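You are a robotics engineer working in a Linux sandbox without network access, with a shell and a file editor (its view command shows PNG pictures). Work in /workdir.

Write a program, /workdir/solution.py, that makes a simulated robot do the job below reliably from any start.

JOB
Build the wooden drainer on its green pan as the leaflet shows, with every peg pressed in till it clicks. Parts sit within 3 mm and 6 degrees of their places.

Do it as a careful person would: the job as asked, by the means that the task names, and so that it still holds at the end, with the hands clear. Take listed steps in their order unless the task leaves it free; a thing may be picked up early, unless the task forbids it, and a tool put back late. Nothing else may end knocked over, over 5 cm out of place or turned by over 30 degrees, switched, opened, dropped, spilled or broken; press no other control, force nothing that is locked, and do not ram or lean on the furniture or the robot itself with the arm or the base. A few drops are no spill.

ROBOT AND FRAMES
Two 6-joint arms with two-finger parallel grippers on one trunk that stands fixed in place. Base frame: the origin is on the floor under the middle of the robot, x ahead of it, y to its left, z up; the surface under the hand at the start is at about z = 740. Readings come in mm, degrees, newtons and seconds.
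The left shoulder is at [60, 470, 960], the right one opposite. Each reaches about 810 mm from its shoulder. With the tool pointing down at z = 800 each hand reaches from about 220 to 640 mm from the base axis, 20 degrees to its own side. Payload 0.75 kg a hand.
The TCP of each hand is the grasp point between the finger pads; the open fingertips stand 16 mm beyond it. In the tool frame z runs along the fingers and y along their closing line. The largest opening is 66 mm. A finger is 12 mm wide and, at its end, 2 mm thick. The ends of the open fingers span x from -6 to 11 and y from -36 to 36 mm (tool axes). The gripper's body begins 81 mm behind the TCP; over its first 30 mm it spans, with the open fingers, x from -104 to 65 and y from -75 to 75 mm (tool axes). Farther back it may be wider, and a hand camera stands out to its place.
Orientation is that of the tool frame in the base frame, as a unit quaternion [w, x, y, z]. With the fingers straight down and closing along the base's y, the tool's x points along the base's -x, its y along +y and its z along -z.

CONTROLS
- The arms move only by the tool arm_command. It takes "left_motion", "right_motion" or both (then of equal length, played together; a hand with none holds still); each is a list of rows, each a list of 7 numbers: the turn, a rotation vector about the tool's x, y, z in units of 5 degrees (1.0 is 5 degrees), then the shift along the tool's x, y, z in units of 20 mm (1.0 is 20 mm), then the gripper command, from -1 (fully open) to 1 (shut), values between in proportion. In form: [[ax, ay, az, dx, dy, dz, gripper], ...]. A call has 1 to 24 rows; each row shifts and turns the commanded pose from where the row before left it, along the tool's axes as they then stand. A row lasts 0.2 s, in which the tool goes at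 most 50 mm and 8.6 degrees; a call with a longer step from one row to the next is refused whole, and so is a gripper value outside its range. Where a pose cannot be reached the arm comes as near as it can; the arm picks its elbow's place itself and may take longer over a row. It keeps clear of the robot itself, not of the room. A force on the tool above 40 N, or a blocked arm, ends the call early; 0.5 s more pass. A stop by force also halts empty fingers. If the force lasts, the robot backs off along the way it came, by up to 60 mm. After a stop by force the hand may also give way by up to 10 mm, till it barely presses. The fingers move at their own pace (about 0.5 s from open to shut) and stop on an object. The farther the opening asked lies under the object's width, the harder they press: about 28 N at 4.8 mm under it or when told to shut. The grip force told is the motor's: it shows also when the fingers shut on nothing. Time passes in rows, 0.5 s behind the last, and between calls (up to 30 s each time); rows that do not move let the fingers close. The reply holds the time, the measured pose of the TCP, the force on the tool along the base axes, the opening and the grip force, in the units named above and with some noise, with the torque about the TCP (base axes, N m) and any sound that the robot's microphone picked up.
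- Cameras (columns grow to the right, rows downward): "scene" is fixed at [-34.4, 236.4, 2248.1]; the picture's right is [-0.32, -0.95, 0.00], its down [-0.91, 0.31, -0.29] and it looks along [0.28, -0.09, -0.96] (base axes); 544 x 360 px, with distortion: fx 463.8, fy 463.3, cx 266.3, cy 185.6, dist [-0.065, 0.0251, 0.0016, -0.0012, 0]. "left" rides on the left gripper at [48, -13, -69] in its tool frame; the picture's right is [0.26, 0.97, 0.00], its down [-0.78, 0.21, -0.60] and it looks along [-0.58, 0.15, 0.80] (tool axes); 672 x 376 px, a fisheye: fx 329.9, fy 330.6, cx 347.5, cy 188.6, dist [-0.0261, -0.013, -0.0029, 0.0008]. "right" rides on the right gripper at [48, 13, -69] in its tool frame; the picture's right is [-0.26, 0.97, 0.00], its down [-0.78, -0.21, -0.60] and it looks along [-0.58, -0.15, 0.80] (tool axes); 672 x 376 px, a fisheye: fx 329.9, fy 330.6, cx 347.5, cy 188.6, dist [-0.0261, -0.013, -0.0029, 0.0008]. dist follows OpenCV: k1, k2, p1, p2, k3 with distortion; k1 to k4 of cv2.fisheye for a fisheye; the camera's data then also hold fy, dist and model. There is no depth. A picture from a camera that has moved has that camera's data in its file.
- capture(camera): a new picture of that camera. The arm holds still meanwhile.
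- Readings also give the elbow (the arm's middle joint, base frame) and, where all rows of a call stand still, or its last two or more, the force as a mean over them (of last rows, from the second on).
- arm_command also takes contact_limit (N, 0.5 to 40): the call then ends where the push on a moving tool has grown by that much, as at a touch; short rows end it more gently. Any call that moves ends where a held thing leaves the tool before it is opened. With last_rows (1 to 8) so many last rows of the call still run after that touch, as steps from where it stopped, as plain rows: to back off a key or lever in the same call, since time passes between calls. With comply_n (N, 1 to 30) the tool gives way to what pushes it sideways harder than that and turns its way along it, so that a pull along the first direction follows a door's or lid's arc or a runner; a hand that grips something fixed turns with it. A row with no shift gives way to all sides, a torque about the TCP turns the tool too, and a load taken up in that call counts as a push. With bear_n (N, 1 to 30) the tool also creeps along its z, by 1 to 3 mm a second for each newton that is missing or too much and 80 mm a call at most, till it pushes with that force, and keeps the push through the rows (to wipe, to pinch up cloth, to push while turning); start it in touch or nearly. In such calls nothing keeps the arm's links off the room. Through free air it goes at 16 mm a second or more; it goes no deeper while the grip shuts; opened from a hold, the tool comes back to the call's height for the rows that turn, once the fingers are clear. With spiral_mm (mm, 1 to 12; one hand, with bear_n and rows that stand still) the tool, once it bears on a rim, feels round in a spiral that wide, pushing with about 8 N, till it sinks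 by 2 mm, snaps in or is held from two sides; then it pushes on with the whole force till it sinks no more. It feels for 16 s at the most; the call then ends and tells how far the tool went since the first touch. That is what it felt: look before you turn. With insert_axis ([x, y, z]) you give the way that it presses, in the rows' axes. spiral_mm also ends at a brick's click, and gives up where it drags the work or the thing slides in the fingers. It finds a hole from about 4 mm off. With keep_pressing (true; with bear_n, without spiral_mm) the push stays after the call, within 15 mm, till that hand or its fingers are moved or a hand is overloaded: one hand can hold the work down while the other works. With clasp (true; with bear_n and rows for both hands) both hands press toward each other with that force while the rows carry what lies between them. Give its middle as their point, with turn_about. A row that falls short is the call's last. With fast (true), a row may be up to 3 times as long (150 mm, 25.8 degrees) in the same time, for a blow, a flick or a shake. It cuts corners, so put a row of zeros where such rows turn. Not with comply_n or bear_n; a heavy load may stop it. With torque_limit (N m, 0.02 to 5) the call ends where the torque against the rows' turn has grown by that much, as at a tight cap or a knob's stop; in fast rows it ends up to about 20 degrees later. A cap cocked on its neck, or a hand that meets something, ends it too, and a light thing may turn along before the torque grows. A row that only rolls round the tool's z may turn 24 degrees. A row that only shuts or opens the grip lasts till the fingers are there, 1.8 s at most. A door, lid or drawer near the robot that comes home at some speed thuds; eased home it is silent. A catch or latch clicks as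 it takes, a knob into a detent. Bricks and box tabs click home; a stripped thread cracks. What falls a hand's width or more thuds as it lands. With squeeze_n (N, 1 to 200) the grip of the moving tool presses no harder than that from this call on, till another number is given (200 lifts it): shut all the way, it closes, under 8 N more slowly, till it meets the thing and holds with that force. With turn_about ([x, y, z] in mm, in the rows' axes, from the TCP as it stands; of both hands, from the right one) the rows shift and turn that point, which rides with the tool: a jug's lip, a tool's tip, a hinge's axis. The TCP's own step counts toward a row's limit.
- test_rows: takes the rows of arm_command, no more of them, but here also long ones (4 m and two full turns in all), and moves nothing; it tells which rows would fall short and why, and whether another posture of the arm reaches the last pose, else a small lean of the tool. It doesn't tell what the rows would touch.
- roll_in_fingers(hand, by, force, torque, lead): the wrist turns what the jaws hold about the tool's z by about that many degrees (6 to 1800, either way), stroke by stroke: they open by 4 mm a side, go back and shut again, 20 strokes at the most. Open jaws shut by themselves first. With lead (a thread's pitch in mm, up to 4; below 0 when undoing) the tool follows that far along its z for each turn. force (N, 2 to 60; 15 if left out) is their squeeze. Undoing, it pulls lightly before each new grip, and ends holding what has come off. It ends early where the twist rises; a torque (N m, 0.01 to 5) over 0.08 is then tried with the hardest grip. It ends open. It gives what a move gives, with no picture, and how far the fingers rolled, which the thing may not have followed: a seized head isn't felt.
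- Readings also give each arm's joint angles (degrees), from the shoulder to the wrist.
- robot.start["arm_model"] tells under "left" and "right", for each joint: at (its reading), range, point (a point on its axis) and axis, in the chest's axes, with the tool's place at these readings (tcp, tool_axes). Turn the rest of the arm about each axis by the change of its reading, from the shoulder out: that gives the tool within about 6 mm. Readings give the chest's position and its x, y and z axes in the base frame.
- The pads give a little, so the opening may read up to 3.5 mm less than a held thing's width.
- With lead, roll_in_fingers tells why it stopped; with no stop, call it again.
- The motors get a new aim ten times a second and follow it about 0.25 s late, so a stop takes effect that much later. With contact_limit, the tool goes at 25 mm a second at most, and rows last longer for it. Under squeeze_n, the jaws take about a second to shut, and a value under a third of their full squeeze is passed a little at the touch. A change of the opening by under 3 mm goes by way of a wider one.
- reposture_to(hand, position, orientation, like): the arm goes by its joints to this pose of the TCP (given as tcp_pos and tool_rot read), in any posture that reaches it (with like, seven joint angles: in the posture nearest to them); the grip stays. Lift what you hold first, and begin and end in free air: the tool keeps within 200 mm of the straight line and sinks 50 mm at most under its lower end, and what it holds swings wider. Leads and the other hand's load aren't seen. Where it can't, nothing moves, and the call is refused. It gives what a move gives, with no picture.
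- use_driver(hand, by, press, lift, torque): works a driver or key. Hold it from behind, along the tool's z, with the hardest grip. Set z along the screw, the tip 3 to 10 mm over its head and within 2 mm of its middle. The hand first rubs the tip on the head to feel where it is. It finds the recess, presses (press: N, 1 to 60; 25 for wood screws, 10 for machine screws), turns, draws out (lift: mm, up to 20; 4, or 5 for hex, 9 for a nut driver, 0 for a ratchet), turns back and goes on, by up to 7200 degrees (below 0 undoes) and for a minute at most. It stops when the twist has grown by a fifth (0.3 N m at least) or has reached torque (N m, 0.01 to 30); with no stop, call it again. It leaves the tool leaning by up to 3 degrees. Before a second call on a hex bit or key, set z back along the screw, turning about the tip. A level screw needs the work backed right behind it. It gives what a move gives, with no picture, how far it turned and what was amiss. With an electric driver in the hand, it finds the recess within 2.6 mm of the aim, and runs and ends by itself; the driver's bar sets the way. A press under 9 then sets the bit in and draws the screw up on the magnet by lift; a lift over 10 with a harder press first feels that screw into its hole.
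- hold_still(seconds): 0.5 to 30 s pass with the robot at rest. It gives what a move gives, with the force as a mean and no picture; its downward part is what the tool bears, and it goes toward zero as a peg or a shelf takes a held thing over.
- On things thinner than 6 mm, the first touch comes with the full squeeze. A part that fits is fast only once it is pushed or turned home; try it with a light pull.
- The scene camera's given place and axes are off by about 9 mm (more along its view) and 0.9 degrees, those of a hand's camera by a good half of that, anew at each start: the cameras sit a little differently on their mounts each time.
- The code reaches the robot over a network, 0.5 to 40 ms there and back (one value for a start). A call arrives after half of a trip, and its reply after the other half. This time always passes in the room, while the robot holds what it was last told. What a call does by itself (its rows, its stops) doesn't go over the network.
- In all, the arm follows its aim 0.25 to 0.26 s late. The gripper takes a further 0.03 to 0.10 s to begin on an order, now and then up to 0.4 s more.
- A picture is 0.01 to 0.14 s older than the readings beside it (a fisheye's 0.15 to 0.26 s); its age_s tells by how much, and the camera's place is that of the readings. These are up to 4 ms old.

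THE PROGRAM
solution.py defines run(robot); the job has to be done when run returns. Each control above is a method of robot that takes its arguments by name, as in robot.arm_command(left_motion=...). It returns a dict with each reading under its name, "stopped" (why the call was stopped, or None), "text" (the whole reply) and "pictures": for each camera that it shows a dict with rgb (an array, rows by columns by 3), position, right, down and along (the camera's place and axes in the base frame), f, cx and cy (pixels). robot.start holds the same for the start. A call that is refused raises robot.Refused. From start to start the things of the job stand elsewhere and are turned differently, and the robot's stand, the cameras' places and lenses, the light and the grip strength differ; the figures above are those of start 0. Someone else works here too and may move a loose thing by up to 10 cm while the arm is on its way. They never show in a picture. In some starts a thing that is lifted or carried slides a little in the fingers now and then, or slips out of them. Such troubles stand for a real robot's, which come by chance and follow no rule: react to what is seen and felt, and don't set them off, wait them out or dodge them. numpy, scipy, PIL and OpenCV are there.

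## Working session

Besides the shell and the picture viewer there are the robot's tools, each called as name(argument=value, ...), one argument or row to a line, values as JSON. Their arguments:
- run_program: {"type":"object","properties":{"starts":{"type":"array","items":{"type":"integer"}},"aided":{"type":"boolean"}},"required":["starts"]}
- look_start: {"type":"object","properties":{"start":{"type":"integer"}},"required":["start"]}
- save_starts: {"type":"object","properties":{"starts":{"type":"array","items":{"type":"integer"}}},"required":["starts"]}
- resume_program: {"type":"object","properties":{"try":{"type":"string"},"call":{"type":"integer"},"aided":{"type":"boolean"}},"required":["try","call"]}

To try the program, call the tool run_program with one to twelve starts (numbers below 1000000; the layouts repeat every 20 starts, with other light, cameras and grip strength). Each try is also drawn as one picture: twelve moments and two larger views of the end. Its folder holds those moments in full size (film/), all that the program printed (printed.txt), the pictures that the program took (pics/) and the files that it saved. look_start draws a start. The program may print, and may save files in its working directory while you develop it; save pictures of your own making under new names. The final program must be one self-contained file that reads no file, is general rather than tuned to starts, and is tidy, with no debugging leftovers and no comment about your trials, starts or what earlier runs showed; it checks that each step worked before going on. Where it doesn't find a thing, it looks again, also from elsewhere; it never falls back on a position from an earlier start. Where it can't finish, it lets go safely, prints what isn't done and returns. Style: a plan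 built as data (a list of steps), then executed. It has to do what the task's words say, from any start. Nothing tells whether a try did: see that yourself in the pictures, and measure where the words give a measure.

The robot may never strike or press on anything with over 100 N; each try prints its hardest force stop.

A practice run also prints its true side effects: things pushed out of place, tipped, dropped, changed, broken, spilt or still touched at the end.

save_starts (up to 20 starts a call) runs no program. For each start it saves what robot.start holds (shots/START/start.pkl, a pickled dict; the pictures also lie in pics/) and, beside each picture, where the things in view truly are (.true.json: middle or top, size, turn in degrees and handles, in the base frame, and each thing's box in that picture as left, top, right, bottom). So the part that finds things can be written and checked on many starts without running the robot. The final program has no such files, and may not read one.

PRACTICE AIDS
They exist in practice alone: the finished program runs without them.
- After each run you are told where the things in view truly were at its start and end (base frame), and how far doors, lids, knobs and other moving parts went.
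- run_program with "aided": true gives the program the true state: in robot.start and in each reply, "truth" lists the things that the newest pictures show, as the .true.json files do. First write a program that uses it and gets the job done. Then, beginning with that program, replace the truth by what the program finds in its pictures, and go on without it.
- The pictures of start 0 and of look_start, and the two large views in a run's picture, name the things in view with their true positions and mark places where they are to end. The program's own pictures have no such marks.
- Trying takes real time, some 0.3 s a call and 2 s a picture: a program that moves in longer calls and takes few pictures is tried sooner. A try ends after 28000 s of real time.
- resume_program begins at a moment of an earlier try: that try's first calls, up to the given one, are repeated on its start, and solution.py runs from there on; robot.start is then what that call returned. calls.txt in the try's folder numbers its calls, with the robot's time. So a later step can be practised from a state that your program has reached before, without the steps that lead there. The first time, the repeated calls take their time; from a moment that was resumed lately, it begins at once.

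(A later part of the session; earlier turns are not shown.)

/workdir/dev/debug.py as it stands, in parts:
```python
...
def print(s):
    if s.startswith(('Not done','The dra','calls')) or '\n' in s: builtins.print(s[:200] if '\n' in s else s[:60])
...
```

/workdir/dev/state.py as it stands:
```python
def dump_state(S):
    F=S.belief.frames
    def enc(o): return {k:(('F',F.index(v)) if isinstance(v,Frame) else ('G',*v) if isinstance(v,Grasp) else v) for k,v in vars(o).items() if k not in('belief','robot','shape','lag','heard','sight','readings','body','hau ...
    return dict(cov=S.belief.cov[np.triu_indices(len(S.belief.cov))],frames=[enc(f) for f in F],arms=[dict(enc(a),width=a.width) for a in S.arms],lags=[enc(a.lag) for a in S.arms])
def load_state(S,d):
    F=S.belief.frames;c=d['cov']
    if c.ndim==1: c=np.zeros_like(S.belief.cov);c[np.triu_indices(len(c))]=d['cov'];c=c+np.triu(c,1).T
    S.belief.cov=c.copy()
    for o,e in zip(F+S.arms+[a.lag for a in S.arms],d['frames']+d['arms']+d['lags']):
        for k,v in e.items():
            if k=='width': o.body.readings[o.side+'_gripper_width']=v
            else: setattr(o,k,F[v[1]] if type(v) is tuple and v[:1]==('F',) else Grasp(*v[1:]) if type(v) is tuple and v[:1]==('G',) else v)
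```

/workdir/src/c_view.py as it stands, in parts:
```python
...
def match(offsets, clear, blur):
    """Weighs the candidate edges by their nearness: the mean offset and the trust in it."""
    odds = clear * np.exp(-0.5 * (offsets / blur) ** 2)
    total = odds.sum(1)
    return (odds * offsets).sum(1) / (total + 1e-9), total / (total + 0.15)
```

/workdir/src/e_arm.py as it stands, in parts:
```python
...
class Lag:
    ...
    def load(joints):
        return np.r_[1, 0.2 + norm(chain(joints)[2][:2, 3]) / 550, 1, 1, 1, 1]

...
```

run_program(
  starts=[82,106,107,108,109,111,112,113,115,116],
)

```text
start 82: the program ran to its end; ended at 1769 s after 1200 calls; force stops 0; side effects: none; picture: runs/027_start82/film.png
truly, at the start (base frame, mm): green drainer pan middle [513.0, 119.0, 747.0], turned 86.0 degrees; notched bearer middle [532.0, 399.0, 761.0], turned -96.0 degrees; notched bearer middle [527.0, 349.0, 761.0], turned -96.0 degrees; plate rail middle [495.0, 567.0, 760.0], turned -19.0 degrees; plate rail middle [537.0, 448.0, 760.0], turned -6.0 degrees; glass rail middle [541.0, 498.0, 760.0], turned -6.0 degrees; cream cutlery pot middle [602.0, -359.0, 788.0], turned -136.0 degrees; green pot divider middle [625.0, -148.0, 798.0], turned -90.0 degrees; short drainer peg middle [420.0, -118.0, 786.0], turned -90.0 degrees; short drainer peg middle [420.0, -164.0, 786.0], turned -90.0 degrees; short drainer peg middle [420.0, -210.0, 786.0], turned -90.0 degrees; short drainer peg middle [420.0, -256.0, 786.0], turned -90.0 degrees; short drainer peg middle [420.0, -302.0, 786.0], turned -90.0 degrees; short drainer peg middle [468.0, -118.0, 786.0], turned -90.0 degrees; short drainer peg middle [468.0, -164.0, 786.0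], turned -90.0 degrees; short drainer peg middle [468.0, -210.0, 786.0], turned -90.0 degrees
truly, at the end (base frame, mm): green drainer pan middle [503.0, 115.0, 747.0], turned 85.0 degrees; notched bearer middle [509.0, 175.0, 758.0], turned -95.0 degrees; notched bearer middle [492.0, -14.0, 758.0], turned -95.0 degrees; plate rail middle [562.0, 75.0, 765.0], turned 85.0 degrees; plate rail middle [500.0, 81.0, 765.0], turned -95.0 degrees; glass rail middle [439.0, 86.0, 765.0], turned -95.0 degrees; cream cutlery pot middle [514.0, 247.0, 787.0], turned -95.0 degrees; green pot divider middle [514.0, 247.0, 799.0], turned 85.0 degrees; short drainer peg middle [494.0, 8.0, 802.0], turned -76.0 degrees; short drainer peg middle [497.0, 45.0, 801.0], turned -67.0 degrees; short drainer peg middle [500.0, 80.0, 801.0], turned 81.0 degrees; short drainer peg middle [503.0, 116.0, 801.0], turned 86.0 degrees; short drainer peg middle [507.0, 152.0, 801.0], turned 100.0 degrees; short drainer peg middle [555.0, 3.0, 801.0], turned -98.0 degrees; short drainer peg middle [559.0, 39.0, 801.0], turned -94.0 degrees; short drainer peg middle [562.0, 75.0, 801.0], turned 86.0 degrees
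The drainer is built.

start 106: the program ran to its end; ended at 1586 s after 1108 calls; force stops 0; side effects: none; picture: runs/027_start106/film.png
truly, at the start (base frame, mm): green drainer pan middle [427.0, 72.0, 747.0], turned -98.0 degrees; notched bearer middle [425.0, 359.0, 761.0], turned -91.0 degrees; notched bearer middle [425.0, 309.0, 761.0], turned -91.0 degrees; plate rail middle [552.0, 583.0, 757.0], turned -144.0 degrees; plate rail middle [463.0, 405.0, 760.0], turned 0.0 degrees; glass rail middle [427.0, 459.0, 760.0], turned -1.0 degrees; cream cutlery pot middle [416.0, -482.0, 782.0], turned -149.0 degrees; green pot divider middle [525.0, -198.0, 798.0], turned -90.0 degrees; short drainer peg middle [320.0, -168.0, 786.0], turned -90.0 degrees; short drainer peg middle [320.0, -214.0, 786.0], turned -90.0 degrees; short drainer peg middle [320.0, -260.0, 786.0], turned -90.0 degrees; short drainer peg middle [320.0, -306.0, 786.0], turned -90.0 degrees; short drainer peg middle [320.0, -352.0, 786.0], turned -90.0 degrees; short drainer peg middle [368.0, -168.0, 786.0], turned -90.0 degrees; short drainer peg middle [368.0, -214.0, 786.0], turned -90.0 degrees; short drainer peg middle [368.0, -260.0, 786.0], turned -90.0 degrees
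truly, at the end (base frame, mm): green drainer pan middle [426.0, 72.0, 747.0], turned -99.0 degrees; notched bearer middle [417.0, 13.0, 758.0], turned -99.0 degrees; notched bearer middle [445.0, 201.0, 758.0], turned -99.0 degrees; plate rail middle [370.0, 116.0, 765.0], turned 81.0 degrees; plate rail middle [431.0, 106.0, 765.0], turned -99.0 degrees; glass rail middle [492.0, 97.0, 765.0], turned -99.0 degrees; cream cutlery pot middle [407.0, -58.0, 787.0], turned -99.0 degrees; green pot divider middle [407.0, -57.0, 799.0], turned -99.0 degrees; short drainer peg middle [442.0, 178.0, 801.0], turned -82.0 degrees; short drainer peg middle [437.0, 142.0, 801.0], turned -83.0 degrees; short drainer peg middle [431.0, 106.0, 801.0], turned 20.0 degrees; short drainer peg middle [426.0, 71.0, 801.0], turned 6.0 degrees; short drainer peg middle [420.0, 35.0, 801.0], turned 20.0 degrees; short drainer peg middle [381.0, 187.0, 801.0], turned -114.0 degrees; short drainer peg middle [376.0, 151.0, 801.0], turned 107.0 degrees; short drainer peg middle [370.0, 115.0, 801.0], turned 22.0 degrees
fit the glass rail: the glass rail is not where it was
The drainer is built.

start 107: the program ran to its end; ended at 1347 s after 990 calls; force stops 0; side effects: none; picture: runs/027_start107/film.png
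truly, at the start (base frame, mm): green drainer pan middle [554.0, 15.0, 747.0], turned -89.0 degrees; notched bearer middle [548.0, 289.0, 761.0], turned 96.0 degrees; notched bearer middle [566.0, 235.0, 761.0], turned 97.0 degrees; plate rail middle [531.0, 484.0, 757.0], turned -170.0 degrees; plate rail middle [547.0, 353.0, 760.0], turned 4.0 degrees; glass rail middle [544.0, 403.0, 760.0], turned 4.0 degrees; cream cutlery pot middle [489.0, -508.0, 782.0], turned -127.0 degrees; green pot divider middle [625.0, -248.0, 798.0], turned -90.0 degrees; short drainer peg middle [420.0, -218.0, 786.0], turned -90.0 degrees; short drainer peg middle [420.0, -264.0, 786.0], turned -90.0 degrees; short drainer peg middle [420.0, -310.0, 786.0], turned -90.0 degrees; short drainer peg middle [420.0, -356.0, 786.0], turned -90.0 degrees; short drainer peg middle [420.0, -402.0, 786.0], turned -90.0 degrees; short drainer peg middle [468.0, -218.0, 786.0], turned -90.0 degrees; short drainer peg middle [468.0, -264.0, 786.0], turned -90.0 degrees; short drainer peg middle [468.0, -310.0, 786.0], turned -90.0 degrees
truly, at the end (base frame, mm): green drainer pan middle [542.0, 8.0, 747.0], turned -90.0 degrees; notched bearer middle [542.0, -52.0, 758.0], turned -90.0 degrees; notched bearer middle [542.0, 138.0, 758.0], turned 90.0 degrees; plate rail middle [480.0, 43.0, 765.0], turned 90.0 degrees; plate rail middle [542.0, 43.0, 765.0], turned -90.0 degrees; glass rail middle [604.0, 43.0, 765.0], turned -90.0 degrees; cream cutlery pot middle [541.0, -123.0, 787.0], turned -90.0 degrees; green pot divider middle [541.0, -124.0, 799.0], turned -90.0 degrees; short drainer peg middle [541.0, 115.0, 801.0], turned 31.0 degrees; short drainer peg middle [542.0,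 79.0, 801.0], turned 3.0 degrees; short drainer peg middle [542.0, 43.0, 801.0], turned -57.0 degrees; short drainer peg middle [542.0, 7.0, 801.0], turned -58.0 degrees; short drainer peg middle [542.0, -29.0, 801.0], turned -43.0 degrees; short drainer peg middle [480.0, 115.0, 801.0], turned -88.0 degrees; short drainer peg middle [480.0, 79.0, 801.0], turned -63.0 degrees; short drainer peg middle [480.0, 43.0, 801.0], turned -44.0 degrees
The drainer is built.

start 108: the program ran to its end; ended at 2152 s after 1409 calls; force stops 1, the hardest at 40 N; side effects: none; picture: runs/027_start108/film.png
truly, at the start (base frame, mm): green drainer pan middle [512.0, 117.0, 747.0], turned -93.0 degrees; notched bearer middle [494.0, 394.0, 761.0], turned -91.0 degrees; notched bearer middle [493.0, 344.0, 761.0], turned -91.0 degrees; plate rail middle [522.0, 714.0, 752.0], turned -157.0 degrees; plate rail middle [495.0, 444.0, 760.0], turned -1.0 degrees; glass rail middle [470.0, 535.0, 760.0], turned 176.0 degrees; cream cutlery pot middle [628.0, -300.0, 790.0], turned -114.0 degrees; green pot divider middle [575.0, -148.0, 798.0], turned -90.0 degrees; short drainer peg middle [370.0, -118.0, 786.0], turned -90.0 degrees; short drainer peg middle [370.0, -164.0, 786.0], turned -90.0 degrees; short drainer peg middle [370.0, -210.0, 786.0], turned -90.0 degrees; short drainer peg middle [370.0, -256.0, 786.0], turned -90.0 degrees; short drainer peg middle [370.0, -302.0, 786.0], turned -90.0 degrees; short drainer peg middle [418.0, -118.0, 786.0], turned -90.0 degrees; short drainer peg middle [418.0, -164.0, 786.0], turned -90.0 degrees; short drainer peg middle [418.0, -210.0, 786.0], turned -90.0 degrees
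truly, at the end (base frame, mm): green drainer pan middle [512.0, 118.0, 747.0], turned -93.0 degrees; notched bearer middle [509.0, 58.0, 758.0], turned -93.0 degrees; notched bearer middle [518.0, 248.0, 758.0], turned -93.0 degrees; plate rail middle [451.0, 155.0, 765.0], turned 87.0 degrees; plate rail middle [513.0, 153.0, 765.0], turned -93.0 degrees; glass rail middle [575.0, 150.0, 765.0], turned -93.0 degrees; cream cutlery pot middle [506.0, -14.0, 787.0], turned -93.0 degrees; green pot divider middle [507.0, -14.0, 799.0], turned -93.0 degrees; short drainer peg middle [517.0, 225.0, 801.0], turned -65.0 degrees; short drainer peg middle [515.0, 189.0, 801.0], turned 110.0 degrees; short drainer peg middle [513.0, 153.0, 801.0], turned 105.0 degrees; short drainer peg middle [511.0, 117.0, 801.0], turned 90.0 degrees; short drainer peg middle [510.0, 81.0, 801.0], turned -21.0 degrees; short drainer peg middle [455.0, 227.0, 801.0], turned 10.0 degrees; short drainer peg middle [453.0, 191.0, 801.0], turned 42.0 degrees; short drainer peg middle [451.0, 155.0, 801.0], turned 44.0 degrees
fit the peg 1 of the front rail: the short peg is not where it was
fit the peg 5 of the front rail: the right arm was stopped in row 4 (right hand): the force on the tool passed its limit at 40 N (the readings are from after the stop); the commanded pose is now the measured one
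The drainer is built.

start 109: the program ran to its end; ended at 1350 s after 959 calls; force stops 0; side effects: none; picture: runs/027_start109/film.png
truly, at the start (base frame, mm): green drainer pan middle [510.0, 20.0, 747.0], turned -90.0 degrees; notched bearer middle [592.0, 278.0, 761.0], turned -80.0 degrees; notched bearer middle [379.0, 240.0, 761.0], turned -104.0 degrees; plate rail middle [650.0, 553.0, 752.0], turned 173.0 degrees; plate rail middle [539.0, 328.0, 760.0], turned 0.0 degrees; glass rail middle [490.0, 400.0, 760.0], turned 0.0 degrees; cream cutlery pot middle [507.0, -456.0, 788.0], turned 163.0 degrees; green pot divider middle [575.0, -248.0, 798.0], turned -90.0 degrees; short drainer peg middle [370.0, -218.0, 786.0], turned -90.0 degrees; short drainer peg middle [370.0, -264.0, 786.0], turned -90.0 degrees; short drainer peg middle [370.0, -310.0, 786.0], turned -90.0 degrees; short drainer peg middle [370.0, -356.0, 786.0], turned -90.0 degrees; short drainer peg middle [370.0, -402.0, 786.0], turned -90.0 degrees; short drainer peg middle [418.0, -218.0, 786.0], turned -90.0 degrees; short drainer peg middle [418.0, -264.0, 786.0], turned -90.0 degrees; short drainer peg middle [418.0, -310.0, 786.0], turned -90.0 degrees
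truly, at the end (base frame, mm): green drainer pan middle [501.0, 15.0, 747.0], turned -90.0 degrees; notched bearer middle [501.0, -45.0, 758.0], turned -90.0 degrees; notched bearer middle [502.0, 145.0, 758.0], turned -90.0 degrees; plate rail middle [440.0, 50.0, 765.0], turned 90.0 degrees; plate rail middle [501.0, 50.0, 765.0], turned -90.0 degrees; glass rail middle [563.0, 50.0, 765.0], turned -90.0 degrees; cream cutlery pot middle [499.0, -117.0, 787.0], turned 90.0 degrees; green pot divider middle [499.0, -117.0, 799.0], turned -90.0 degrees; short drainer peg middle [502.0, 122.0, 801.0], turned 28.0 degrees; short drainer peg middle [501.0, 86.0, 801.0], turned -29.0 degrees; short drainer peg middle [501.0, 50.0, 801.0], turned -61.0 degrees; short drainer peg middle [501.0, 14.0, 801.0], turned -43.0 degrees; short drainer peg middle [501.0, -22.0, 801.0], turned -44.0 degrees; short drainer peg middle [440.0, 122.0, 801.0], turned -43.0 degrees; short drainer peg middle [440.0, 86.0, 801.0], turned -61.0 degrees; short drainer peg middle [440.0, 50.0, 801.0], turned -43.0 degrees
fit the divider: the divider does not go in
The drainer is built.

start 111: the program ran to its end; ended at 1649 s after 1186 calls; force stops 0; side effects: none; picture: runs/027_start111/film.png
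truly, at the start (base frame, mm): green drainer pan middle [474.0, 63.0, 747.0], turned -89.0 degrees; notched bearer middle [518.0, 612.0, 753.0], turned 99.0 degrees; notched bearer middle [425.0, 320.0, 761.0], turned 57.0 degrees; plate rail middle [490.0, 500.0, 760.0], turned 0.0 degrees; plate rail middle [500.0, 399.0, 760.0], turned 0.0 degrees; glass rail middle [476.0, 465.0, 760.0], turned 0.0 degrees; cream cutlery pot middle [655.0, -361.0, 789.0], turned 41.0 degrees; green pot divider middle [575.0, -198.0, 798.0], turned -90.0 degrees; short drainer peg middle [370.0, -168.0, 786.0], turned -90.0 degrees; short drainer peg middle [370.0, -214.0, 786.0], turned -90.0 degrees; short drainer peg middle [370.0, -260.0, 786.0], turned -90.0 degrees; short drainer peg middle [370.0, -306.0, 786.0], turned -90.0 degrees; short drainer peg middle [370.0, -352.0, 786.0], turned -90.0 degrees; short drainer peg middle [418.0, -168.0, 786.0], turned -90.0 degrees; short drainer peg middle [418.0, -214.0, 786.0], turned -90.0 degrees; short drainer peg middle [418.0, -260.0, 786.0], turned -90.0 degrees
truly, at the end (base frame, mm): green drainer pan middle [475.0, 63.0, 747.0], turned -89.0 degrees; notched bearer middle [477.0, 3.0, 758.0], turned -89.0 degrees; notched bearer middle [472.0, 193.0, 758.0], turned 91.0 degrees; plate rail middle [413.0, 97.0, 765.0], turned -89.0 degrees; plate rail middle [475.0, 98.0, 765.0], turned -89.0 degrees; glass rail middle [537.0, 100.0, 765.0], turned -89.0 degrees; cream cutlery pot middle [478.0, -68.0, 787.0], turned 91.0 degrees; green pot divider middle [478.0, -68.0, 799.0], turned -89.0 degrees; short drainer peg middle [473.0, 170.0, 801.0], turned -134.0 degrees; short drainer peg middle [474.0, 134.0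, 801.0], turned 31.0 degrees; short drainer peg middle [475.0, 98.0, 801.0], turned 77.0 degrees; short drainer peg middle [475.0, 62.0, 801.0], turned 4.0 degrees; short drainer peg middle [476.0, 25.0, 801.0], turned 15.0 degrees; short drainer peg middle [411.0, 169.0, 801.0], turned 31.0 degrees; short drainer peg middle [412.0, 133.0, 801.0], turned 46.0 degrees; short drainer peg middle [413.0, 97.0, 801.0], turned -29.0 degrees
The drainer is built.

start 112: the program ran to its end; ended at 1593 s after 1133 calls; force stops 0; side effects: none; picture: runs/027_start112/film.png
truly, at the start (base frame, mm): green drainer pan middle [527.0, 18.0, 747.0], turned -94.0 degrees; notched bearer middle [488.0, 263.0, 761.0], turned 100.0 degrees; notched bearer middle [347.0, 226.0, 761.0], turned -175.0 degrees; plate rail middle [534.0, 566.0, 752.0], turned -179.0 degrees; plate rail middle [482.0, 348.0, 760.0], turned -1.0 degrees; glass rail middle [417.0, 434.0, 760.0], turned 176.0 degrees; cream cutlery pot middle [456.0, -529.0, 782.0], turned 26.0 degrees; green pot divider middle [575.0, -248.0, 798.0], turned -90.0 degrees; short drainer peg middle [370.0, -218.0, 786.0], turned -90.0 degrees; short drainer peg middle [370.0, -264.0, 786.0], turned -90.0 degrees; short drainer peg middle [370.0, -310.0, 786.0], turned -90.0 degrees; short drainer peg middle [370.0, -356.0, 786.0], turned -90.0 degrees; short drainer peg middle [370.0, -402.0, 786.0], turned -90.0 degrees; short drainer peg middle [418.0, -218.0, 786.0], turned -90.0 degrees; short drainer peg middle [418.0, -264.0, 786.0], turned -90.0 degrees; short drainer peg middle [418.0, -310.0, 786.0], turned -90.0 degrees
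truly, at the end (base frame, mm): green drainer pan middle [513.0, 10.0, 747.0], turned -95.0 degrees; notched bearer middle [508.0, -50.0, 758.0], turned 85.0 degrees; notched bearer middle [525.0, 140.0, 758.0], turned -95.0 degrees; plate rail middle [455.0, 51.0, 765.0], turned 85.0 degrees; plate rail middle [516.0, 45.0, 765.0], turned -95.0 degrees; glass rail middle [578.0, 40.0, 765.0], turned 85.0 degrees; cream cutlery pot middle [501.0, -121.0, 787.0], turned 85.0 degrees; green pot divider middle [500.0, -120.0, 799.0], turned -95.0 degrees; short drainer peg middle [523.0, 117.0, 801.0], turned 24.0 degrees; short drainer peg middle [519.0, 81.0, 801.0], turned -35.0 degrees; short drainer peg middle [516.0, 44.0, 801.0], turned -81.0 degrees; short drainer peg middle [513.0, 9.0, 801.0], turned -48.0 degrees; short drainer peg middle [510.0, -27.0, 801.0], turned -49.0 degrees; short drainer peg middle [462.0, 122.0, 801.0], turned -21.0 degrees; short drainer peg middle [458.0, 87.0, 801.0], turned -54.0 degrees; short drainer peg middle [455.0, 50.0, 801.0], turned -32.0 degrees
fit the middle rail: the plate rail has slipped out of the left hand
The drainer is built.

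start 113: the program ran to its end; ended at 1927 s after 1395 calls; force stops 0; side effects: none; picture: runs/027_start113/film.png
truly, at the start (base frame, mm): green drainer pan middle [491.0, 112.0, 747.0], turned -88.0 degrees; notched bearer middle [500.0, 391.0, 761.0], turned -94.0 degrees; notched bearer middle [497.0, 341.0, 761.0], turned -94.0 degrees; plate rail middle [527.0, 556.0, 760.0], turned -13.0 degrees; plate rail middle [504.0, 441.0, 760.0], turned -4.0 degrees; glass rail middle [507.0, 490.0, 760.0], turned -4.0 degrees; cream cutlery pot middle [625.0, -263.0, 790.0], turned 146.0 degrees; green pot divider middle [575.0, -148.0, 798.0], turned -90.0 degrees; short drainer peg middle [370.0, -118.0, 786.0], turned -90.0 degrees; short drainer peg middle [370.0, -164.0, 786.0], turned -90.0 degrees; short drainer peg middle [370.0, -210.0, 786.0], turned -90.0 degrees; short drainer peg middle [370.0, -256.0, 786.0], turned -90.0 degrees; short drainer peg middle [370.0, -302.0, 786.0], turned -90.0 degrees; short drainer peg middle [418.0, -118.0, 786.0], turned -90.0 degrees; short drainer peg middle [418.0, -164.0, 786.0], turned -90.0 degrees; short drainer peg middle [418.0, -210.0, 786.0], turned -90.0 degrees
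truly, at the end (base frame, mm): green drainer pan middle [487.0, 115.0, 747.0], turned -88.0 degrees; notched bearer middle [488.0, 55.0, 758.0], turned -88.0 degrees; notched bearer middle [483.0, 245.0, 758.0], turned -88.0 degrees; plate rail middle [423.0, 147.0, 765.0], turned -88.0 degrees; plate rail middle [485.0, 150.0, 765.0], turned -88.0 degrees; glass rail middle [547.0, 151.0, 765.0], turned -88.0 degrees; cream cutlery pot middle [490.0, -17.0, 787.0], turned 92.0 degrees; green pot divider middle [490.0, -17.0, 799.0], turned -88.0 degrees; short drainer peg middle [483.0, 222.0, 801.0], turned -60.0 degrees; short drainer peg middle [484.0, 186.0, 801.0], turned 31.0 degrees; short drainer peg middle [485.0, 150.0, 801.0], turned 47.0 degrees; short drainer peg middle [486.0, 114.0, 801.0], turned 32.0 degrees; short drainer peg middle [487.0, 78.0, 802.0], turned 0.0 degrees; short drainer peg middle [421.0, 219.0, 801.0], turned -148.0 degrees; short drainer peg middle [422.0, 183.0, 801.0], turned 46.0 degrees; short drainer peg middle [423.0, 147.0, 801.0], turned 105.0 degrees
The drainer is built.

start 115: the program ran to its end; ended at 1483 s after 1029 calls; force stops 0; side effects: none; picture: runs/027_start115/film.png
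truly, at the start (base frame, mm): green drainer pan middle [521.0, 11.0, 747.0], turned -91.0 degrees; notched bearer middle [607.0, 323.0, 761.0], turned -92.0 degrees; notched bearer middle [351.0, 226.0, 761.0], turned 6.0 degrees; plate rail middle [482.0, 450.0, 760.0], turned 3.0 degrees; plate rail middle [521.0, 359.0, 760.0], turned -178.0 degrees; glass rail middle [485.0, 400.0, 760.0], turned 3.0 degrees; cream cutlery pot middle [652.0, -284.0, 788.0], turned 4.0 degrees; green pot divider middle [575.0, -248.0, 798.0], turned -90.0 degrees; short drainer peg middle [370.0, -218.0, 786.0], turned -90.0 degrees; short drainer peg middle [370.0, -264.0, 786.0], turned -90.0 degrees; short drainer peg middle [370.0, -310.0, 786.0], turned -90.0 degrees; short drainer peg middle [370.0, -356.0, 786.0], turned -90.0 degrees; short drainer peg middle [370.0, -402.0, 786.0], turned -90.0 degrees; short drainer peg middle [418.0, -218.0, 786.0], turned -90.0 degrees; short drainer peg middle [418.0, -264.0, 786.0], turned -90.0 degrees; short drainer peg middle [418.0, -310.0, 786.0], turned -90.0 degrees
truly, at the end (base frame, mm): green drainer pan middle [505.0, 4.0, 747.0], turned -92.0 degrees; notched bearer middle [503.0, -56.0, 758.0], turned -92.0 degrees; notched bearer middle [510.0, 134.0, 758.0], turned 88.0 degrees; plate rail middle [445.0, 41.0, 765.0], turned -92.0 degrees; plate rail middle [506.0, 39.0, 765.0], turned 88.0 degrees; glass rail middle [568.0, 37.0, 765.0], turned -92.0 degrees; cream cutlery pot middle [499.0, -127.0, 787.0], turned 88.0 degrees; green pot divider middle [499.0, -128.0, 799.0], turned -92.0 degrees; short drainer peg middle [509.0, 111.0, 801.0], turned 42.0 degrees; short drainer peg middle [507.0, 75.0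, 801.0], turned -32.0 degrees; short drainer peg middle [506.0, 39.0, 801.0], turned -65.0 degrees; short drainer peg middle [505.0, 3.0, 801.0], turned -45.0 degrees; short drainer peg middle [503.0, -33.0, 801.0], turned -46.0 degrees; short drainer peg middle [447.0, 113.0, 801.0], turned 74.0 degrees; short drainer peg middle [446.0, 77.0, 801.0], turned -48.0 degrees; short drainer peg middle [445.0, 41.0, 801.0], turned -63.0 degrees
fit the peg 1 of the front rail: the short peg is not where it was
The drainer is built.

start 116: the program ran to its end; ended at 2170 s after 1442 calls; force stops 0; side effects: none; picture: runs/027_start116/film.png
truly, at the start (base frame, mm): green drainer pan middle [559.0, 126.0, 747.0], turned -87.0 degrees; notched bearer middle [562.0, 416.0, 761.0], turned 68.0 degrees; notched bearer middle [400.0, 124.0, 753.0], turned -13.0 degrees; plate rail middle [579.0, 635.0, 758.0], turned 151.0 degrees; plate rail middle [549.0, 495.0, 760.0], turned -9.0 degrees; glass rail middle [557.0, 544.0, 760.0], turned -9.0 degrees; cream cutlery pot middle [658.0, -311.0, 790.0], turned 178.0 degrees; green pot divider middle [625.0, -148.0, 798.0], turned -90.0 degrees; short drainer peg middle [420.0, -118.0, 786.0], turned -90.0 degrees; short drainer peg middle [420.0, -164.0, 786.0], turned -90.0 degrees; short drainer peg middle [420.0, -210.0, 786.0], turned -90.0 degrees; short drainer peg middle [420.0, -256.0, 786.0], turned -90.0 degrees; short drainer peg middle [420.0, -302.0, 786.0], turned -90.0 degrees; short drainer peg middle [468.0, -118.0, 786.0], turned -90.0 degrees; short drainer peg middle [468.0, -164.0, 786.0], turned -90.0 degrees; short drainer peg middle [468.0, -210.0, 786.0], turned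 -90.0 degrees
truly, at the end (base frame, mm): green drainer pan middle [546.0, 120.0, 747.0], turned -89.0 degrees; notched bearer middle [548.0, 59.0, 758.0], turned 92.0 degrees; notched bearer middle [543.0, 249.0, 758.0], turned 92.0 degrees; plate rail middle [484.0, 153.0, 765.0], turned 91.0 degrees; plate rail middle [545.0, 154.0, 765.0], turned -89.0 degrees; glass rail middle [607.0, 156.0, 765.0], turned -89.0 degrees; cream cutlery pot middle [549.0, -12.0, 787.0], turned -89.0 degrees; green pot divider middle [548.0, -12.0, 799.0], turned -89.0 degrees; short drainer peg middle [543.0, 226.0, 801.0], turned -133.0 degrees; short drainer peg middle [544.0, 190.0, 801.0], turned 30.0 degrees; short drainer peg middle [545.0, 154.0, 801.0], turned 22.0 degrees; short drainer peg middle [546.0, 118.0, 801.0], turned 32.0 degrees; short drainer peg middle [547.0, 82.0, 801.0], turned 76.0 degrees; short drainer peg middle [482.0, 225.0, 801.0], turned 48.0 degrees; short drainer peg middle [483.0, 189.0, 801.0], turned 33.0 degrees; short drainer peg middle [484.0, 153.0, 801.0], turned 91.0 degrees
The drainer is built.
```

```bash
cd /workdir && cp solution.py bak/solution_027.py && cp -r src bak/src8
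ls runs/027_start82 runs/027_start82/film; python - <<'E'
from PIL import Image
import glob
print(Image.open('runs/027_start82/film.png').size)
for f in sorted(glob.glob('runs/027_start82/film/*'))[-4:]:
    try: print(f, Image.open(f).size)
    except Exception as e: print(f)
E
df -h /workdir | tail -1
```

```text
runs/027_start82:
calls.txt
film
film.png
pics
printed.txt
solution.py

runs/027_start82/film:
00_0s.png
01_44s.png
02_96s.png
03_152s.png
04_242s.png
05_386s.png
06_627s.png
07_775s.png
08_960s.png
09_1185s.png
10_1463s.png
11_1769s.png
(1280, 1000)
runs/027_start82/film/08_960s.png (640, 400)
runs/027_start82/film/09_1185s.png (640, 400)
runs/027_start82/film/10_1463s.png (640, 400)
runs/027_start82/film/11_1769s.png (640, 400)
/dev/vda        252G   23G   59G  28% /
```

View /workdir/runs/027_start108/film.png

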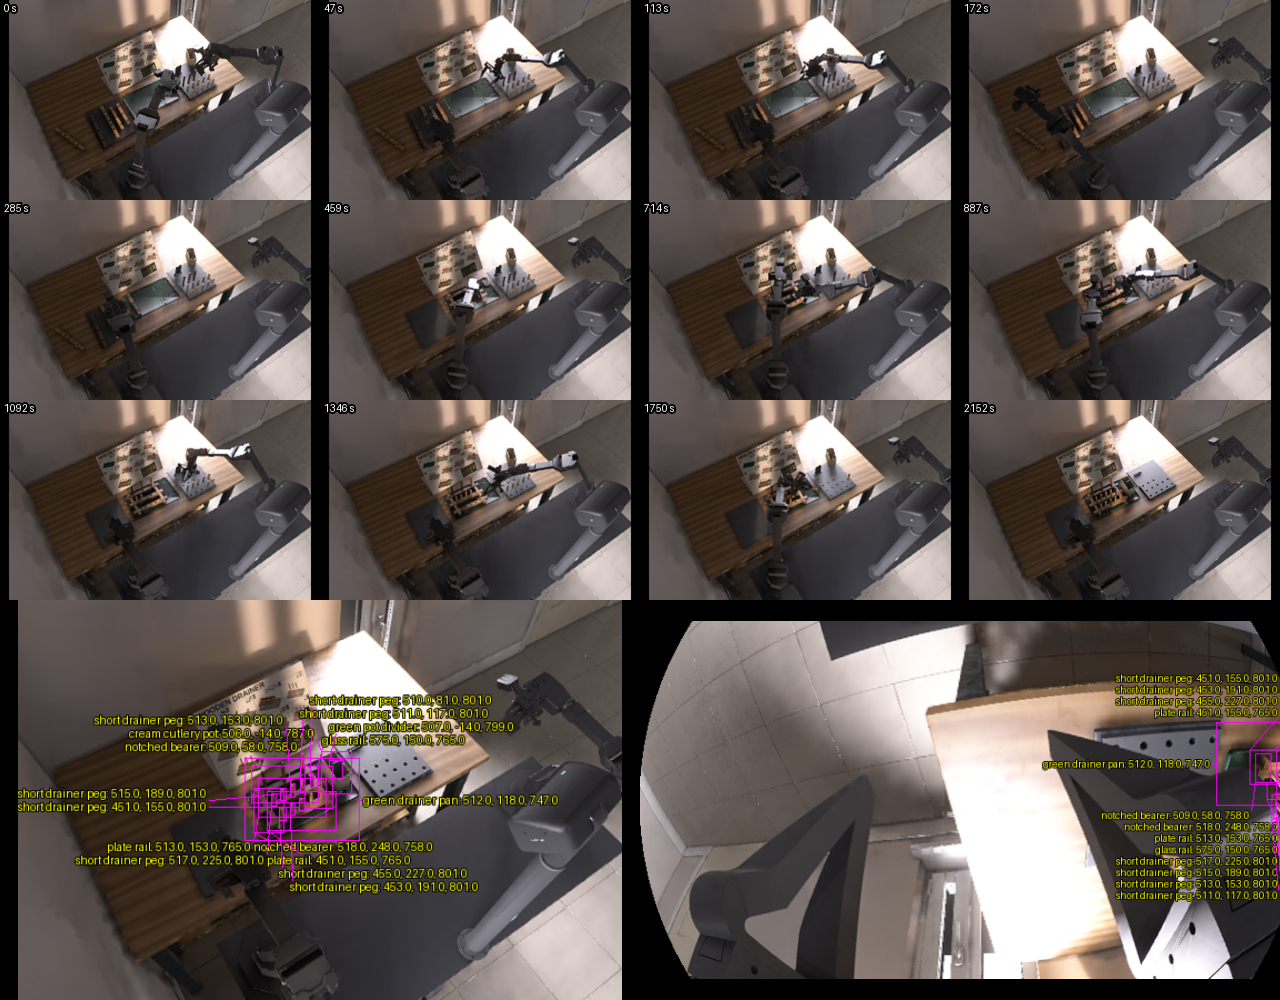

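```bash
cd /workdir && ls runs/027_start82/pics | tail -4; ls runs/027_start82/pics | wc -l; tail -5 runs/027_start82/calls.txt | cut -c1-200; cat > dev/ends.py <<'E'
import sys,glob,re
from PIL import Image,ImageDraw
ds=sorted(glob.glob(f'/workdir/runs/{sys.argv[1]}_start*'),key=lambda d:int(d.split('start')[-1]))
W,H=440,300
im=Image.new('RGB',(W*4,H*((len(ds)+3)//4)))
for k,d in enumerate(ds):
    fs=sorted(glob.glob(d+'/pics/*.png')+glob.glob(d+'/pics/*.jpg'),key=lambda f:int(re.match(r'\d+',f.split('/')[-1]).group()))
    p=Image.open(fs[-1]).crop((116,0,556,300)); ImageDraw.Draw(p).text((4,4),d.split('start')[-1]+' '+fs[-1].split('/')[-1],fill=(255,255,0))
    im.paste(p,(k%4*W,k//4*H))
im.save('/workdir/view/a.png')
E
python dev/ends.py 027
```

```text
997_right.json
997_right.png
999_left.json
999_left.png
1096
1196 1756.8 s capture
1197 1762.7 s arm_command
1198 1764.8 s arm_command
1199 1764.9 s capture
1200 1768.9 s arm_command
```

View /workdir/view/a.png

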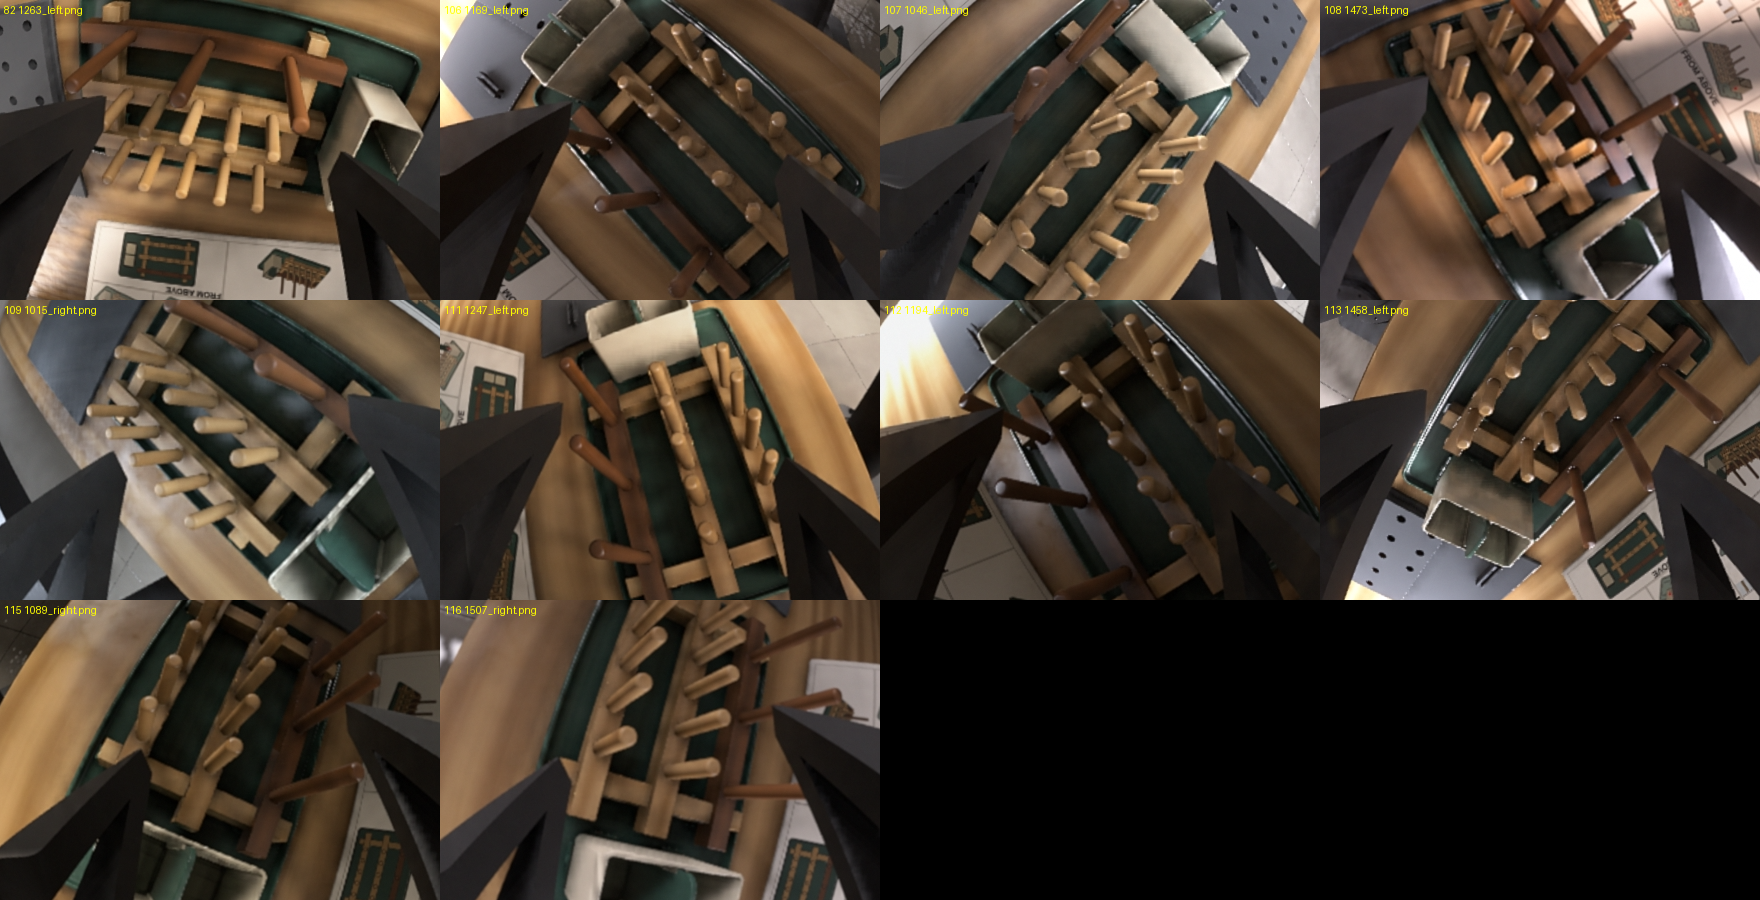

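```bash
cd /workdir && cat > dev/meas.py <<'E'
import numpy as np
# pan x,y,yaw; bearer near pot; far bearer; front, middle, glass rail; pot; divider; 5 middle pegs; 3 front pegs
D={82:"503 115 85;509 175;492 -14;562 75;500 81;439 86;514 247;514 247;494 8;497 45;500 80;503 116;507 152;555 3;559 39;562 75",
106:"426 72 -99;417 13;445 201;370 116;431 106;492 97;407 -58;407 -57;442 178;437 142;431 106;426 71;420 35;381 187;376 151;370 115",
107:"542 8 -90;542 -52;542 138;480 43;542 43;604 43;541 -123;541 -124;541 115;542 79;542 43;542 7;542 -29;480 115;480 79;480 43",
108:"512 118 -93;509 58;518 248;451 155;513 153;575 150;506 -14;507 -14;517 225;515 189;513 153;511 117;510 81;455 227;453 191;451 155",
109:"501 15 -90;501 -45;502 145;440 50;501 50;563 50;499 -117;499 -117;502 122;501 86;501 50;501 14;501 -22;440 122;440 86;440 50",
111:"475 63 -89;477 3;472 193;413 97;475 98;537 100;478 -68;478 -68;473 170;474 134;475 98;475 62;476 25;411 169;412 133;413 97",
112:"513 10 -95;508 -50;525 140;455 51;516 45;578 40;501 -121;500 -120;523 117;519 81;516 44;513 9;510 -27;462 122;458 87;455 50",
113:"487 115 -88;488 55;483 245;423 147;485 150;547 151;490 -17;490 -17;483 222;484 186;485 150;486 114;487 78;421 219;422 183;423 147",
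115:"505 4 -92;503 -56;510 134;445 41;506 39;568 37;499 -127;499 -128;509 111;507 75;506 39;505 3;503 -33;447 113;446 77;445 41",
116:"546 120 -89;548 59;543 249;484 153;545 154;607 156;549 -12;548 -12;543 226;544 190;545 154;546 118;547 82;482 225;483 189;484 153"}
P=np.array([(60,0),(-130,0),(-35,-62),(-35,0),(-35,62),(133,0),(133,0)]+[(-35+x,0) for x in(-72,-36,0,36,72)]+[(-35+x,-62) for x in(-72,-36,0)])
for k,s in D.items():
    r=[np.array(x.split(),float) for x in s.split(';')];a=np.radians(r[0][2]);R=np.array([[np.cos(a),-np.sin(a)],[np.sin(a),np.cos(a)]])
    e=(np.array(r[1:])-r[0][:2])@R-P;n=np.hypot(*e.T);print(k,'worst %.1f mm (part %d)'%(n.max(),n.argmax()),'pot',e[5].round(1),'div',e[6].round(1))
E
python dev/meas.py; grep -n -i "stop" runs/027_start108/calls.txt | cut -c1-200 | head; awk '{print $4}' runs/027_start108/calls.txt | sort | uniq -c; head -3 runs/027_start108/calls.txt; cat runs/027_start108/pics/1473_left.json | head -c 600
```

```text
82 worst 0.9 mm (part 4) pot [-0.5  0.5] div [-0.5  0.5]
106 worst 3.0 mm (part 6) pot [-1.6  1.6] div [-2.6  1.4]
107 worst 2.2 mm (part 5) pot [-2. -1.] div [-1. -1.]
108 worst 2.1 mm (part 6) pot [-0.9  0.9] div [-0.9  1.9]
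109 worst 2.2 mm (part 5) pot [-1. -2.] div [-1. -2.]
111 worst 2.1 mm (part 5) pot [-2.   0.7] div [-2.   0.7]
112 worst 2.9 mm (part 6) pot [-1.5 -0.5] div [-2.4 -1.6]
113 worst 1.9 mm (part 5) pot [-1.  -1.6] div [-1.  -1.6]
115 worst 2.4 mm (part 5) pot [-1.9 -1.4] div [-0.9 -1.4]
116 worst 1.5 mm (part 7) pot [-1.   0.7] div [-1.  -0.3]
    782 arm_command
    627 capture
1 4.3 s arm_command
2 7.9 s arm_command
3 8.0 s capture
{"position": [356.4, 92.2, 1076.0], "right": [0.7436, -0.552, 0.3773], "down": [-0.5285, -0.8309, -0.1741], "along": [0.4096, -0.0699, -0.9096], "f": 329.9, "cx": 347.5, "cy": 188.6, "fy": 330.6, "dist": [-0.0261, -0.013, -0.0029, 0.0008], "model": "fisheye", "age_s": 0.227}
```

look_start(
  start=2,
)

```text
time_s: 0.0
left_tcp_pos: [333.5, 118.3, 984.1]
left_tool_rot: [-0.004, 0.001, 1.0, 0.004]
left_contact_force: [1.0, -0.3, -0.6]
left_wrist_torque: [0.03, 0.03, 0.01]
left_gripper_width: 66.0
left_grip_force: 0.1
left_joint angles: [52.1, 18.3, 0.0, 79.7, 0.1, 82.6, 51.9]
left_elbow: [155.4, 351.5, 1226.1]
right_tcp_pos: [310.8, -731.7, 983.0]
right_tool_rot: [-0.012, 0.0, 1.0, 0.012]
right_contact_force: [-0.5, -0.4, -0.3]
right_wrist_torque: [0.0, -0.02, -0.02]
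right_gripper_width: 65.7
right_grip_force: 0.1
right_joint angles: [-46.2, 3.6, 0.0, 100.4, -0.1, 78.0, -46.2]
right_elbow: [112.2, -529.9, 1257.2]
chest position: [-0.1, -0.0, 959.9]
chest axes: [[1.0, 0.0, 0.0], [0.0, 1.0, 0.0], [0.0, 0.0, 1.0]]
pictures: runs/028_start2/pics/000_scene.png, runs/028_start2/pics/000_right.png, runs/028_start2/pics/000_left.png
```

View /workdir/runs/028_start2/pics/000_left.png

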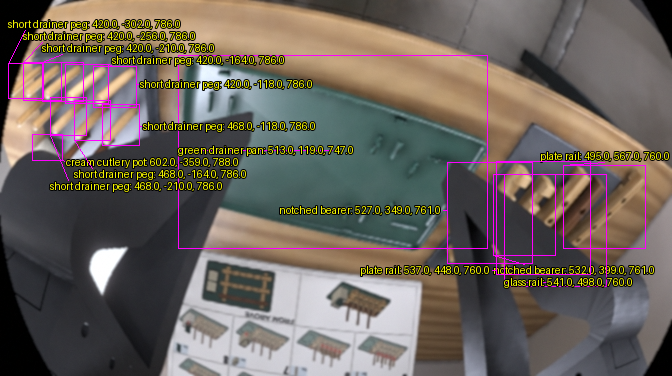

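```bash
cd /workdir && ls shots/2 shots/2/pics | head -20; python - <<'E'
import json,glob
f=glob.glob('/workdir/shots/2/**/*scene*.true.json',recursive=True)[0]
d=json.load(open(f)); print(type(d), len(d)); s=json.dumps(d); print(s[:900])
E
ls runs/022*/ ; cat dev/debug.py
```

```text
shots/2:
pics
start.pkl

shots/2/pics:
000_left.json
000_left.png
000_left.true.json
000_right.json
000_right.png
000_right.true.json
000_scene.json
000_scene.png
000_scene.true.json
<class 'dict'> 2
{"time_s": 0.0, "things": [{"name": "green drainer pan", "centre": [513.0, 119.0, 747.0], "size": [350.0, 204.0, 14.0], "yaw": 86.0, "tilt": 0, "foot_top_z": [740.0, 754.0], "box": [210, 119, 313, 212]}, {"name": "notched bearer", "centre": [532.0, 399.0, 761.0], "size": [18.0, 176.0, 26.0], "yaw": -96.0, "tilt": 0, "foot_top_z": [748.0, 774.0], "box": [174, 103, 209, 144]}, {"name": "notched bearer", "centre": [527.0, 349.0, 761.0], "size": [18.0, 176.0, 26.0], "yaw": -96.0, "tilt": 0, "foot_top_z": [748.0, 774.0], "box": [185, 110, 219, 149]}, {"name": "plate rail", "centre": [495.0, 567.0, 760.0], "size": [250.0, 20.0, 24.0], "yaw": -19.0, "tilt": 0, "foot_top_z": [748.0, 772.0], "box": [117, 89, 177, 135]}, {"name": "plate rail", "centre": [537.0, 448.0, 760.0], "size": [250.0, 20.0, 24.0], "yaw": -6.0, "tilt": 0, "foot_top_z": [748.0, 772.0], "box": [156, 89, 205, 145]}, {"name": "g
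runs/022_start13/:
calls.txt
film
film.png
log.txt
moves.pkl
ov
pics
printed.txt
solution.py
truth.pkl

runs/022_start9/:
calls.txt
film
film.png
log.txt
moves.pkl
ov
pics
printed.txt
solution.py
truth.pkl
# ---- dev only
import pickle,time,os,traceback
np.set_printoptions(suppress=True,precision=2,linewidth=200)
exec(open('/workdir/dev/state.py').read())
class DBG: n=0;pic=0;t=0;scene=None;view=[];fits=[];depth=0;f=None
def log(*a):
    if DBG.f is None: DBG.f=open('log.txt','w');os.makedirs('ov',exist_ok=True)
    builtins.print(f'[{DBG.n}]',*a,file=DBG.f,flush=True)
def flush_view():
    while DBG.view:
        rec,k=DBG.view.pop();pickle.dump((*rec,dump_state(DBG.scene)),open(f'ov/{k}.pkl','wb'))
class Spy:
    def __init__(s,r): s.r=r;s.start=r.start;s.Refused=r.Refused
    def __getattr__(s,name):
        def f(**k):
            (name=='capture' or flush_view());DBG.n+=1;r=getattr(s.r,name)(**k);DBG.last=r
            if name=='capture' and 'heard' in r['text']: log('  say',r['text'][:300])
            if 'time_s' in r:
                DBG.t=r['time_s']
                extra=[l for l in r['text'].split('\n') if not l.startswith(('left_','right_','chest','time_s','left joints','right joints','stops so far'))]
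                if extra: log('  say',' | '.join(extra)[:300])
            return r
        return f
def _wrap(cls,name,fn):
    old=getattr(cls,name)
    if isinstance(vars(cls).get(name),staticmethod): old=(lambda o:lambda s,*a,**k:o(*a,**k))(old)
    setattr(cls,name,lambda *a,**k:fn(old,*a,**k))
def _init(old,s,r): DBG.scene=s;old(s,r)
_wrap(Scene,'__init__',_init)
def _cap(old,s,arm=None):
    v=old(s,arm);DBG.view.append(((dump_state(s),arm and arm.side,dict(v.data,rgb=None)),DBG.n));return v
_wrap(Scene,'capture',_cap)
def _fit(old,m,*a,**k): DBG.fit=old(m,*a,**k);return DBG.fit
_wrap(Matcher,'fit',_fit)
def _measure(old,s,v,t,al): r=old(s,v,t,al);DBG.fits.append((r,t.local));return r
_wrap(Scene,'measure',_measure)
def _track(old,s,v,t,*a,**k):
    l0,pv=t.local,t.pivot;DBG.fits=[];r=old(s,v,t,*a,**k);sc=lambda f:'/'.join(f'{100*x:.0f}' for x in f[0][0])
    jump=[f for f in DBG.fits[1:] if f[1] is t.local]
    if v: log('   trk',''.join('LRS'[[s.left.eye,s.right.eye,s.overhead].index(x.eye)] for x in v),t.name,r,'sc'+sc(DBG.fits[0]),*(['JUMP',sc(jump[0])] if jump else []),step_of(inverse(l0@pv)@t.local@pv).round(1))
    return r
_wrap(Scene,'track',_track)
def _sight(old,s,v,*a):
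    for t,f in old(s,v,*a):
        W=v.eye.world()@f.placed;log('   saw',t.name,f'sc{f.score:.2f} sh{f.share:.2f}',W[:3,3].round(),round(heading(W[:3,0])),round(angle_between(W[:3,2],EZ)));yield t,f
_wrap(Scene,'sightings',_sight)
def _follow(old,a,path,pace=1.0,force=None,**k):
    q0=a.joints;c0=a.commanded;r=old(a,path,pace,force,**k);T,G=chain(a.joints)[-1],chain(path[-1])[-1]
    log('   mov',a.side[0],a.tool.world()[:3,3].round(),'err',(T-G)[:3,3].round(1),f'{norm(turn_of(inverse(G)@T)):.1f}deg',*(['q',a.joints.round()] if abs(q0-a.joints).max()>15 else []),*(['F',np.array(force),a.body.readings[a.side+'_contact_force']] if force is not None else []));return r
_wrap(Arm,'follow',_follow)
MOVES=[]
def _learn(old,l,*a): MOVES.append((l is DBG.scene.right.lag,DBG.n,*[np.array(x) for x in a],l.lead(a[0],a[2])));return old(l,*a)
_wrap(Lag,'learn',_learn)
def _tr(old,s,*a): log('TROUBLE',*a);old(s,*a)
_wrap(Trouble,'__init__',_tr)
def _nm(x):
    if isinstance(x,(list,)) and len(x)<9: return ','.join(map(_nm,x))
    return getattr(x,'name',None) or getattr(x,'side',None) or (f'{x:.1f}' if isinstance(x,(int,float)) else '')
def trace(cls,names):
    for n in names.split():
        if hasattr(cls,n):
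            def f(old,s,*a,_n=n,**k):
                log(_n,*map(_nm,a),f't={DBG.t:.0f}');r=old(s,*a,**k)
                if isinstance(r,(bool,np.bool_,np.ndarray,float)): log(_n,'->',r)
                return r
            _wrap(cls,n,f)
trace(Scout,'find study');trace(Worker,'pick seize hand_over place aim sink wiggle press release check spot_for slide_pan set_down push_home');trace(Builder,'recover')
def _gaps(old,s):
    if DBG.gap!=(DBG.n,s): DBG.gap=(DBG.n,s);log('miss ->',s.miss())
    return old(s)
DBG.gap=None;_wrap(Seat,'gaps',_gaps)
def _co(old,s,step):
    if 'within' not in step.title: log('STEP',step.title.replace('fit the ','').replace(' of the','').replace(' rail',''))
    return old(s,step)
_wrap(Builder,'carry_out',_co)
def _grip(old,a,o):
    r=old(a,o)
    if o==0: log('   width',a.width,a.body.readings[a.side+'_grip_force'])
    return r
_wrap(Arm,'grip',_grip)
import builtins
def print(s):
    if s.startswith(('Not done','The dra','calls')) or '\n' in s: builtins.print(s[:200] if '\n' in s else s[:60])
_run=globals().get('run')
def run(robot):
    t0=time.time()
    try: (globals().get('experiment') or _run)(Spy(robot))
    except BaseException: log(traceback.format_exc());print(traceback.format_exc()[-200:])
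    pickle.dump(MOVES,open('moves.pkl','wb'))
    flush_view();print(f'calls {DBG.n} sim {DBG.t:.0f}s real {time.time()-t0:.0f}s cpu {time.process_time():.0f}s')
```

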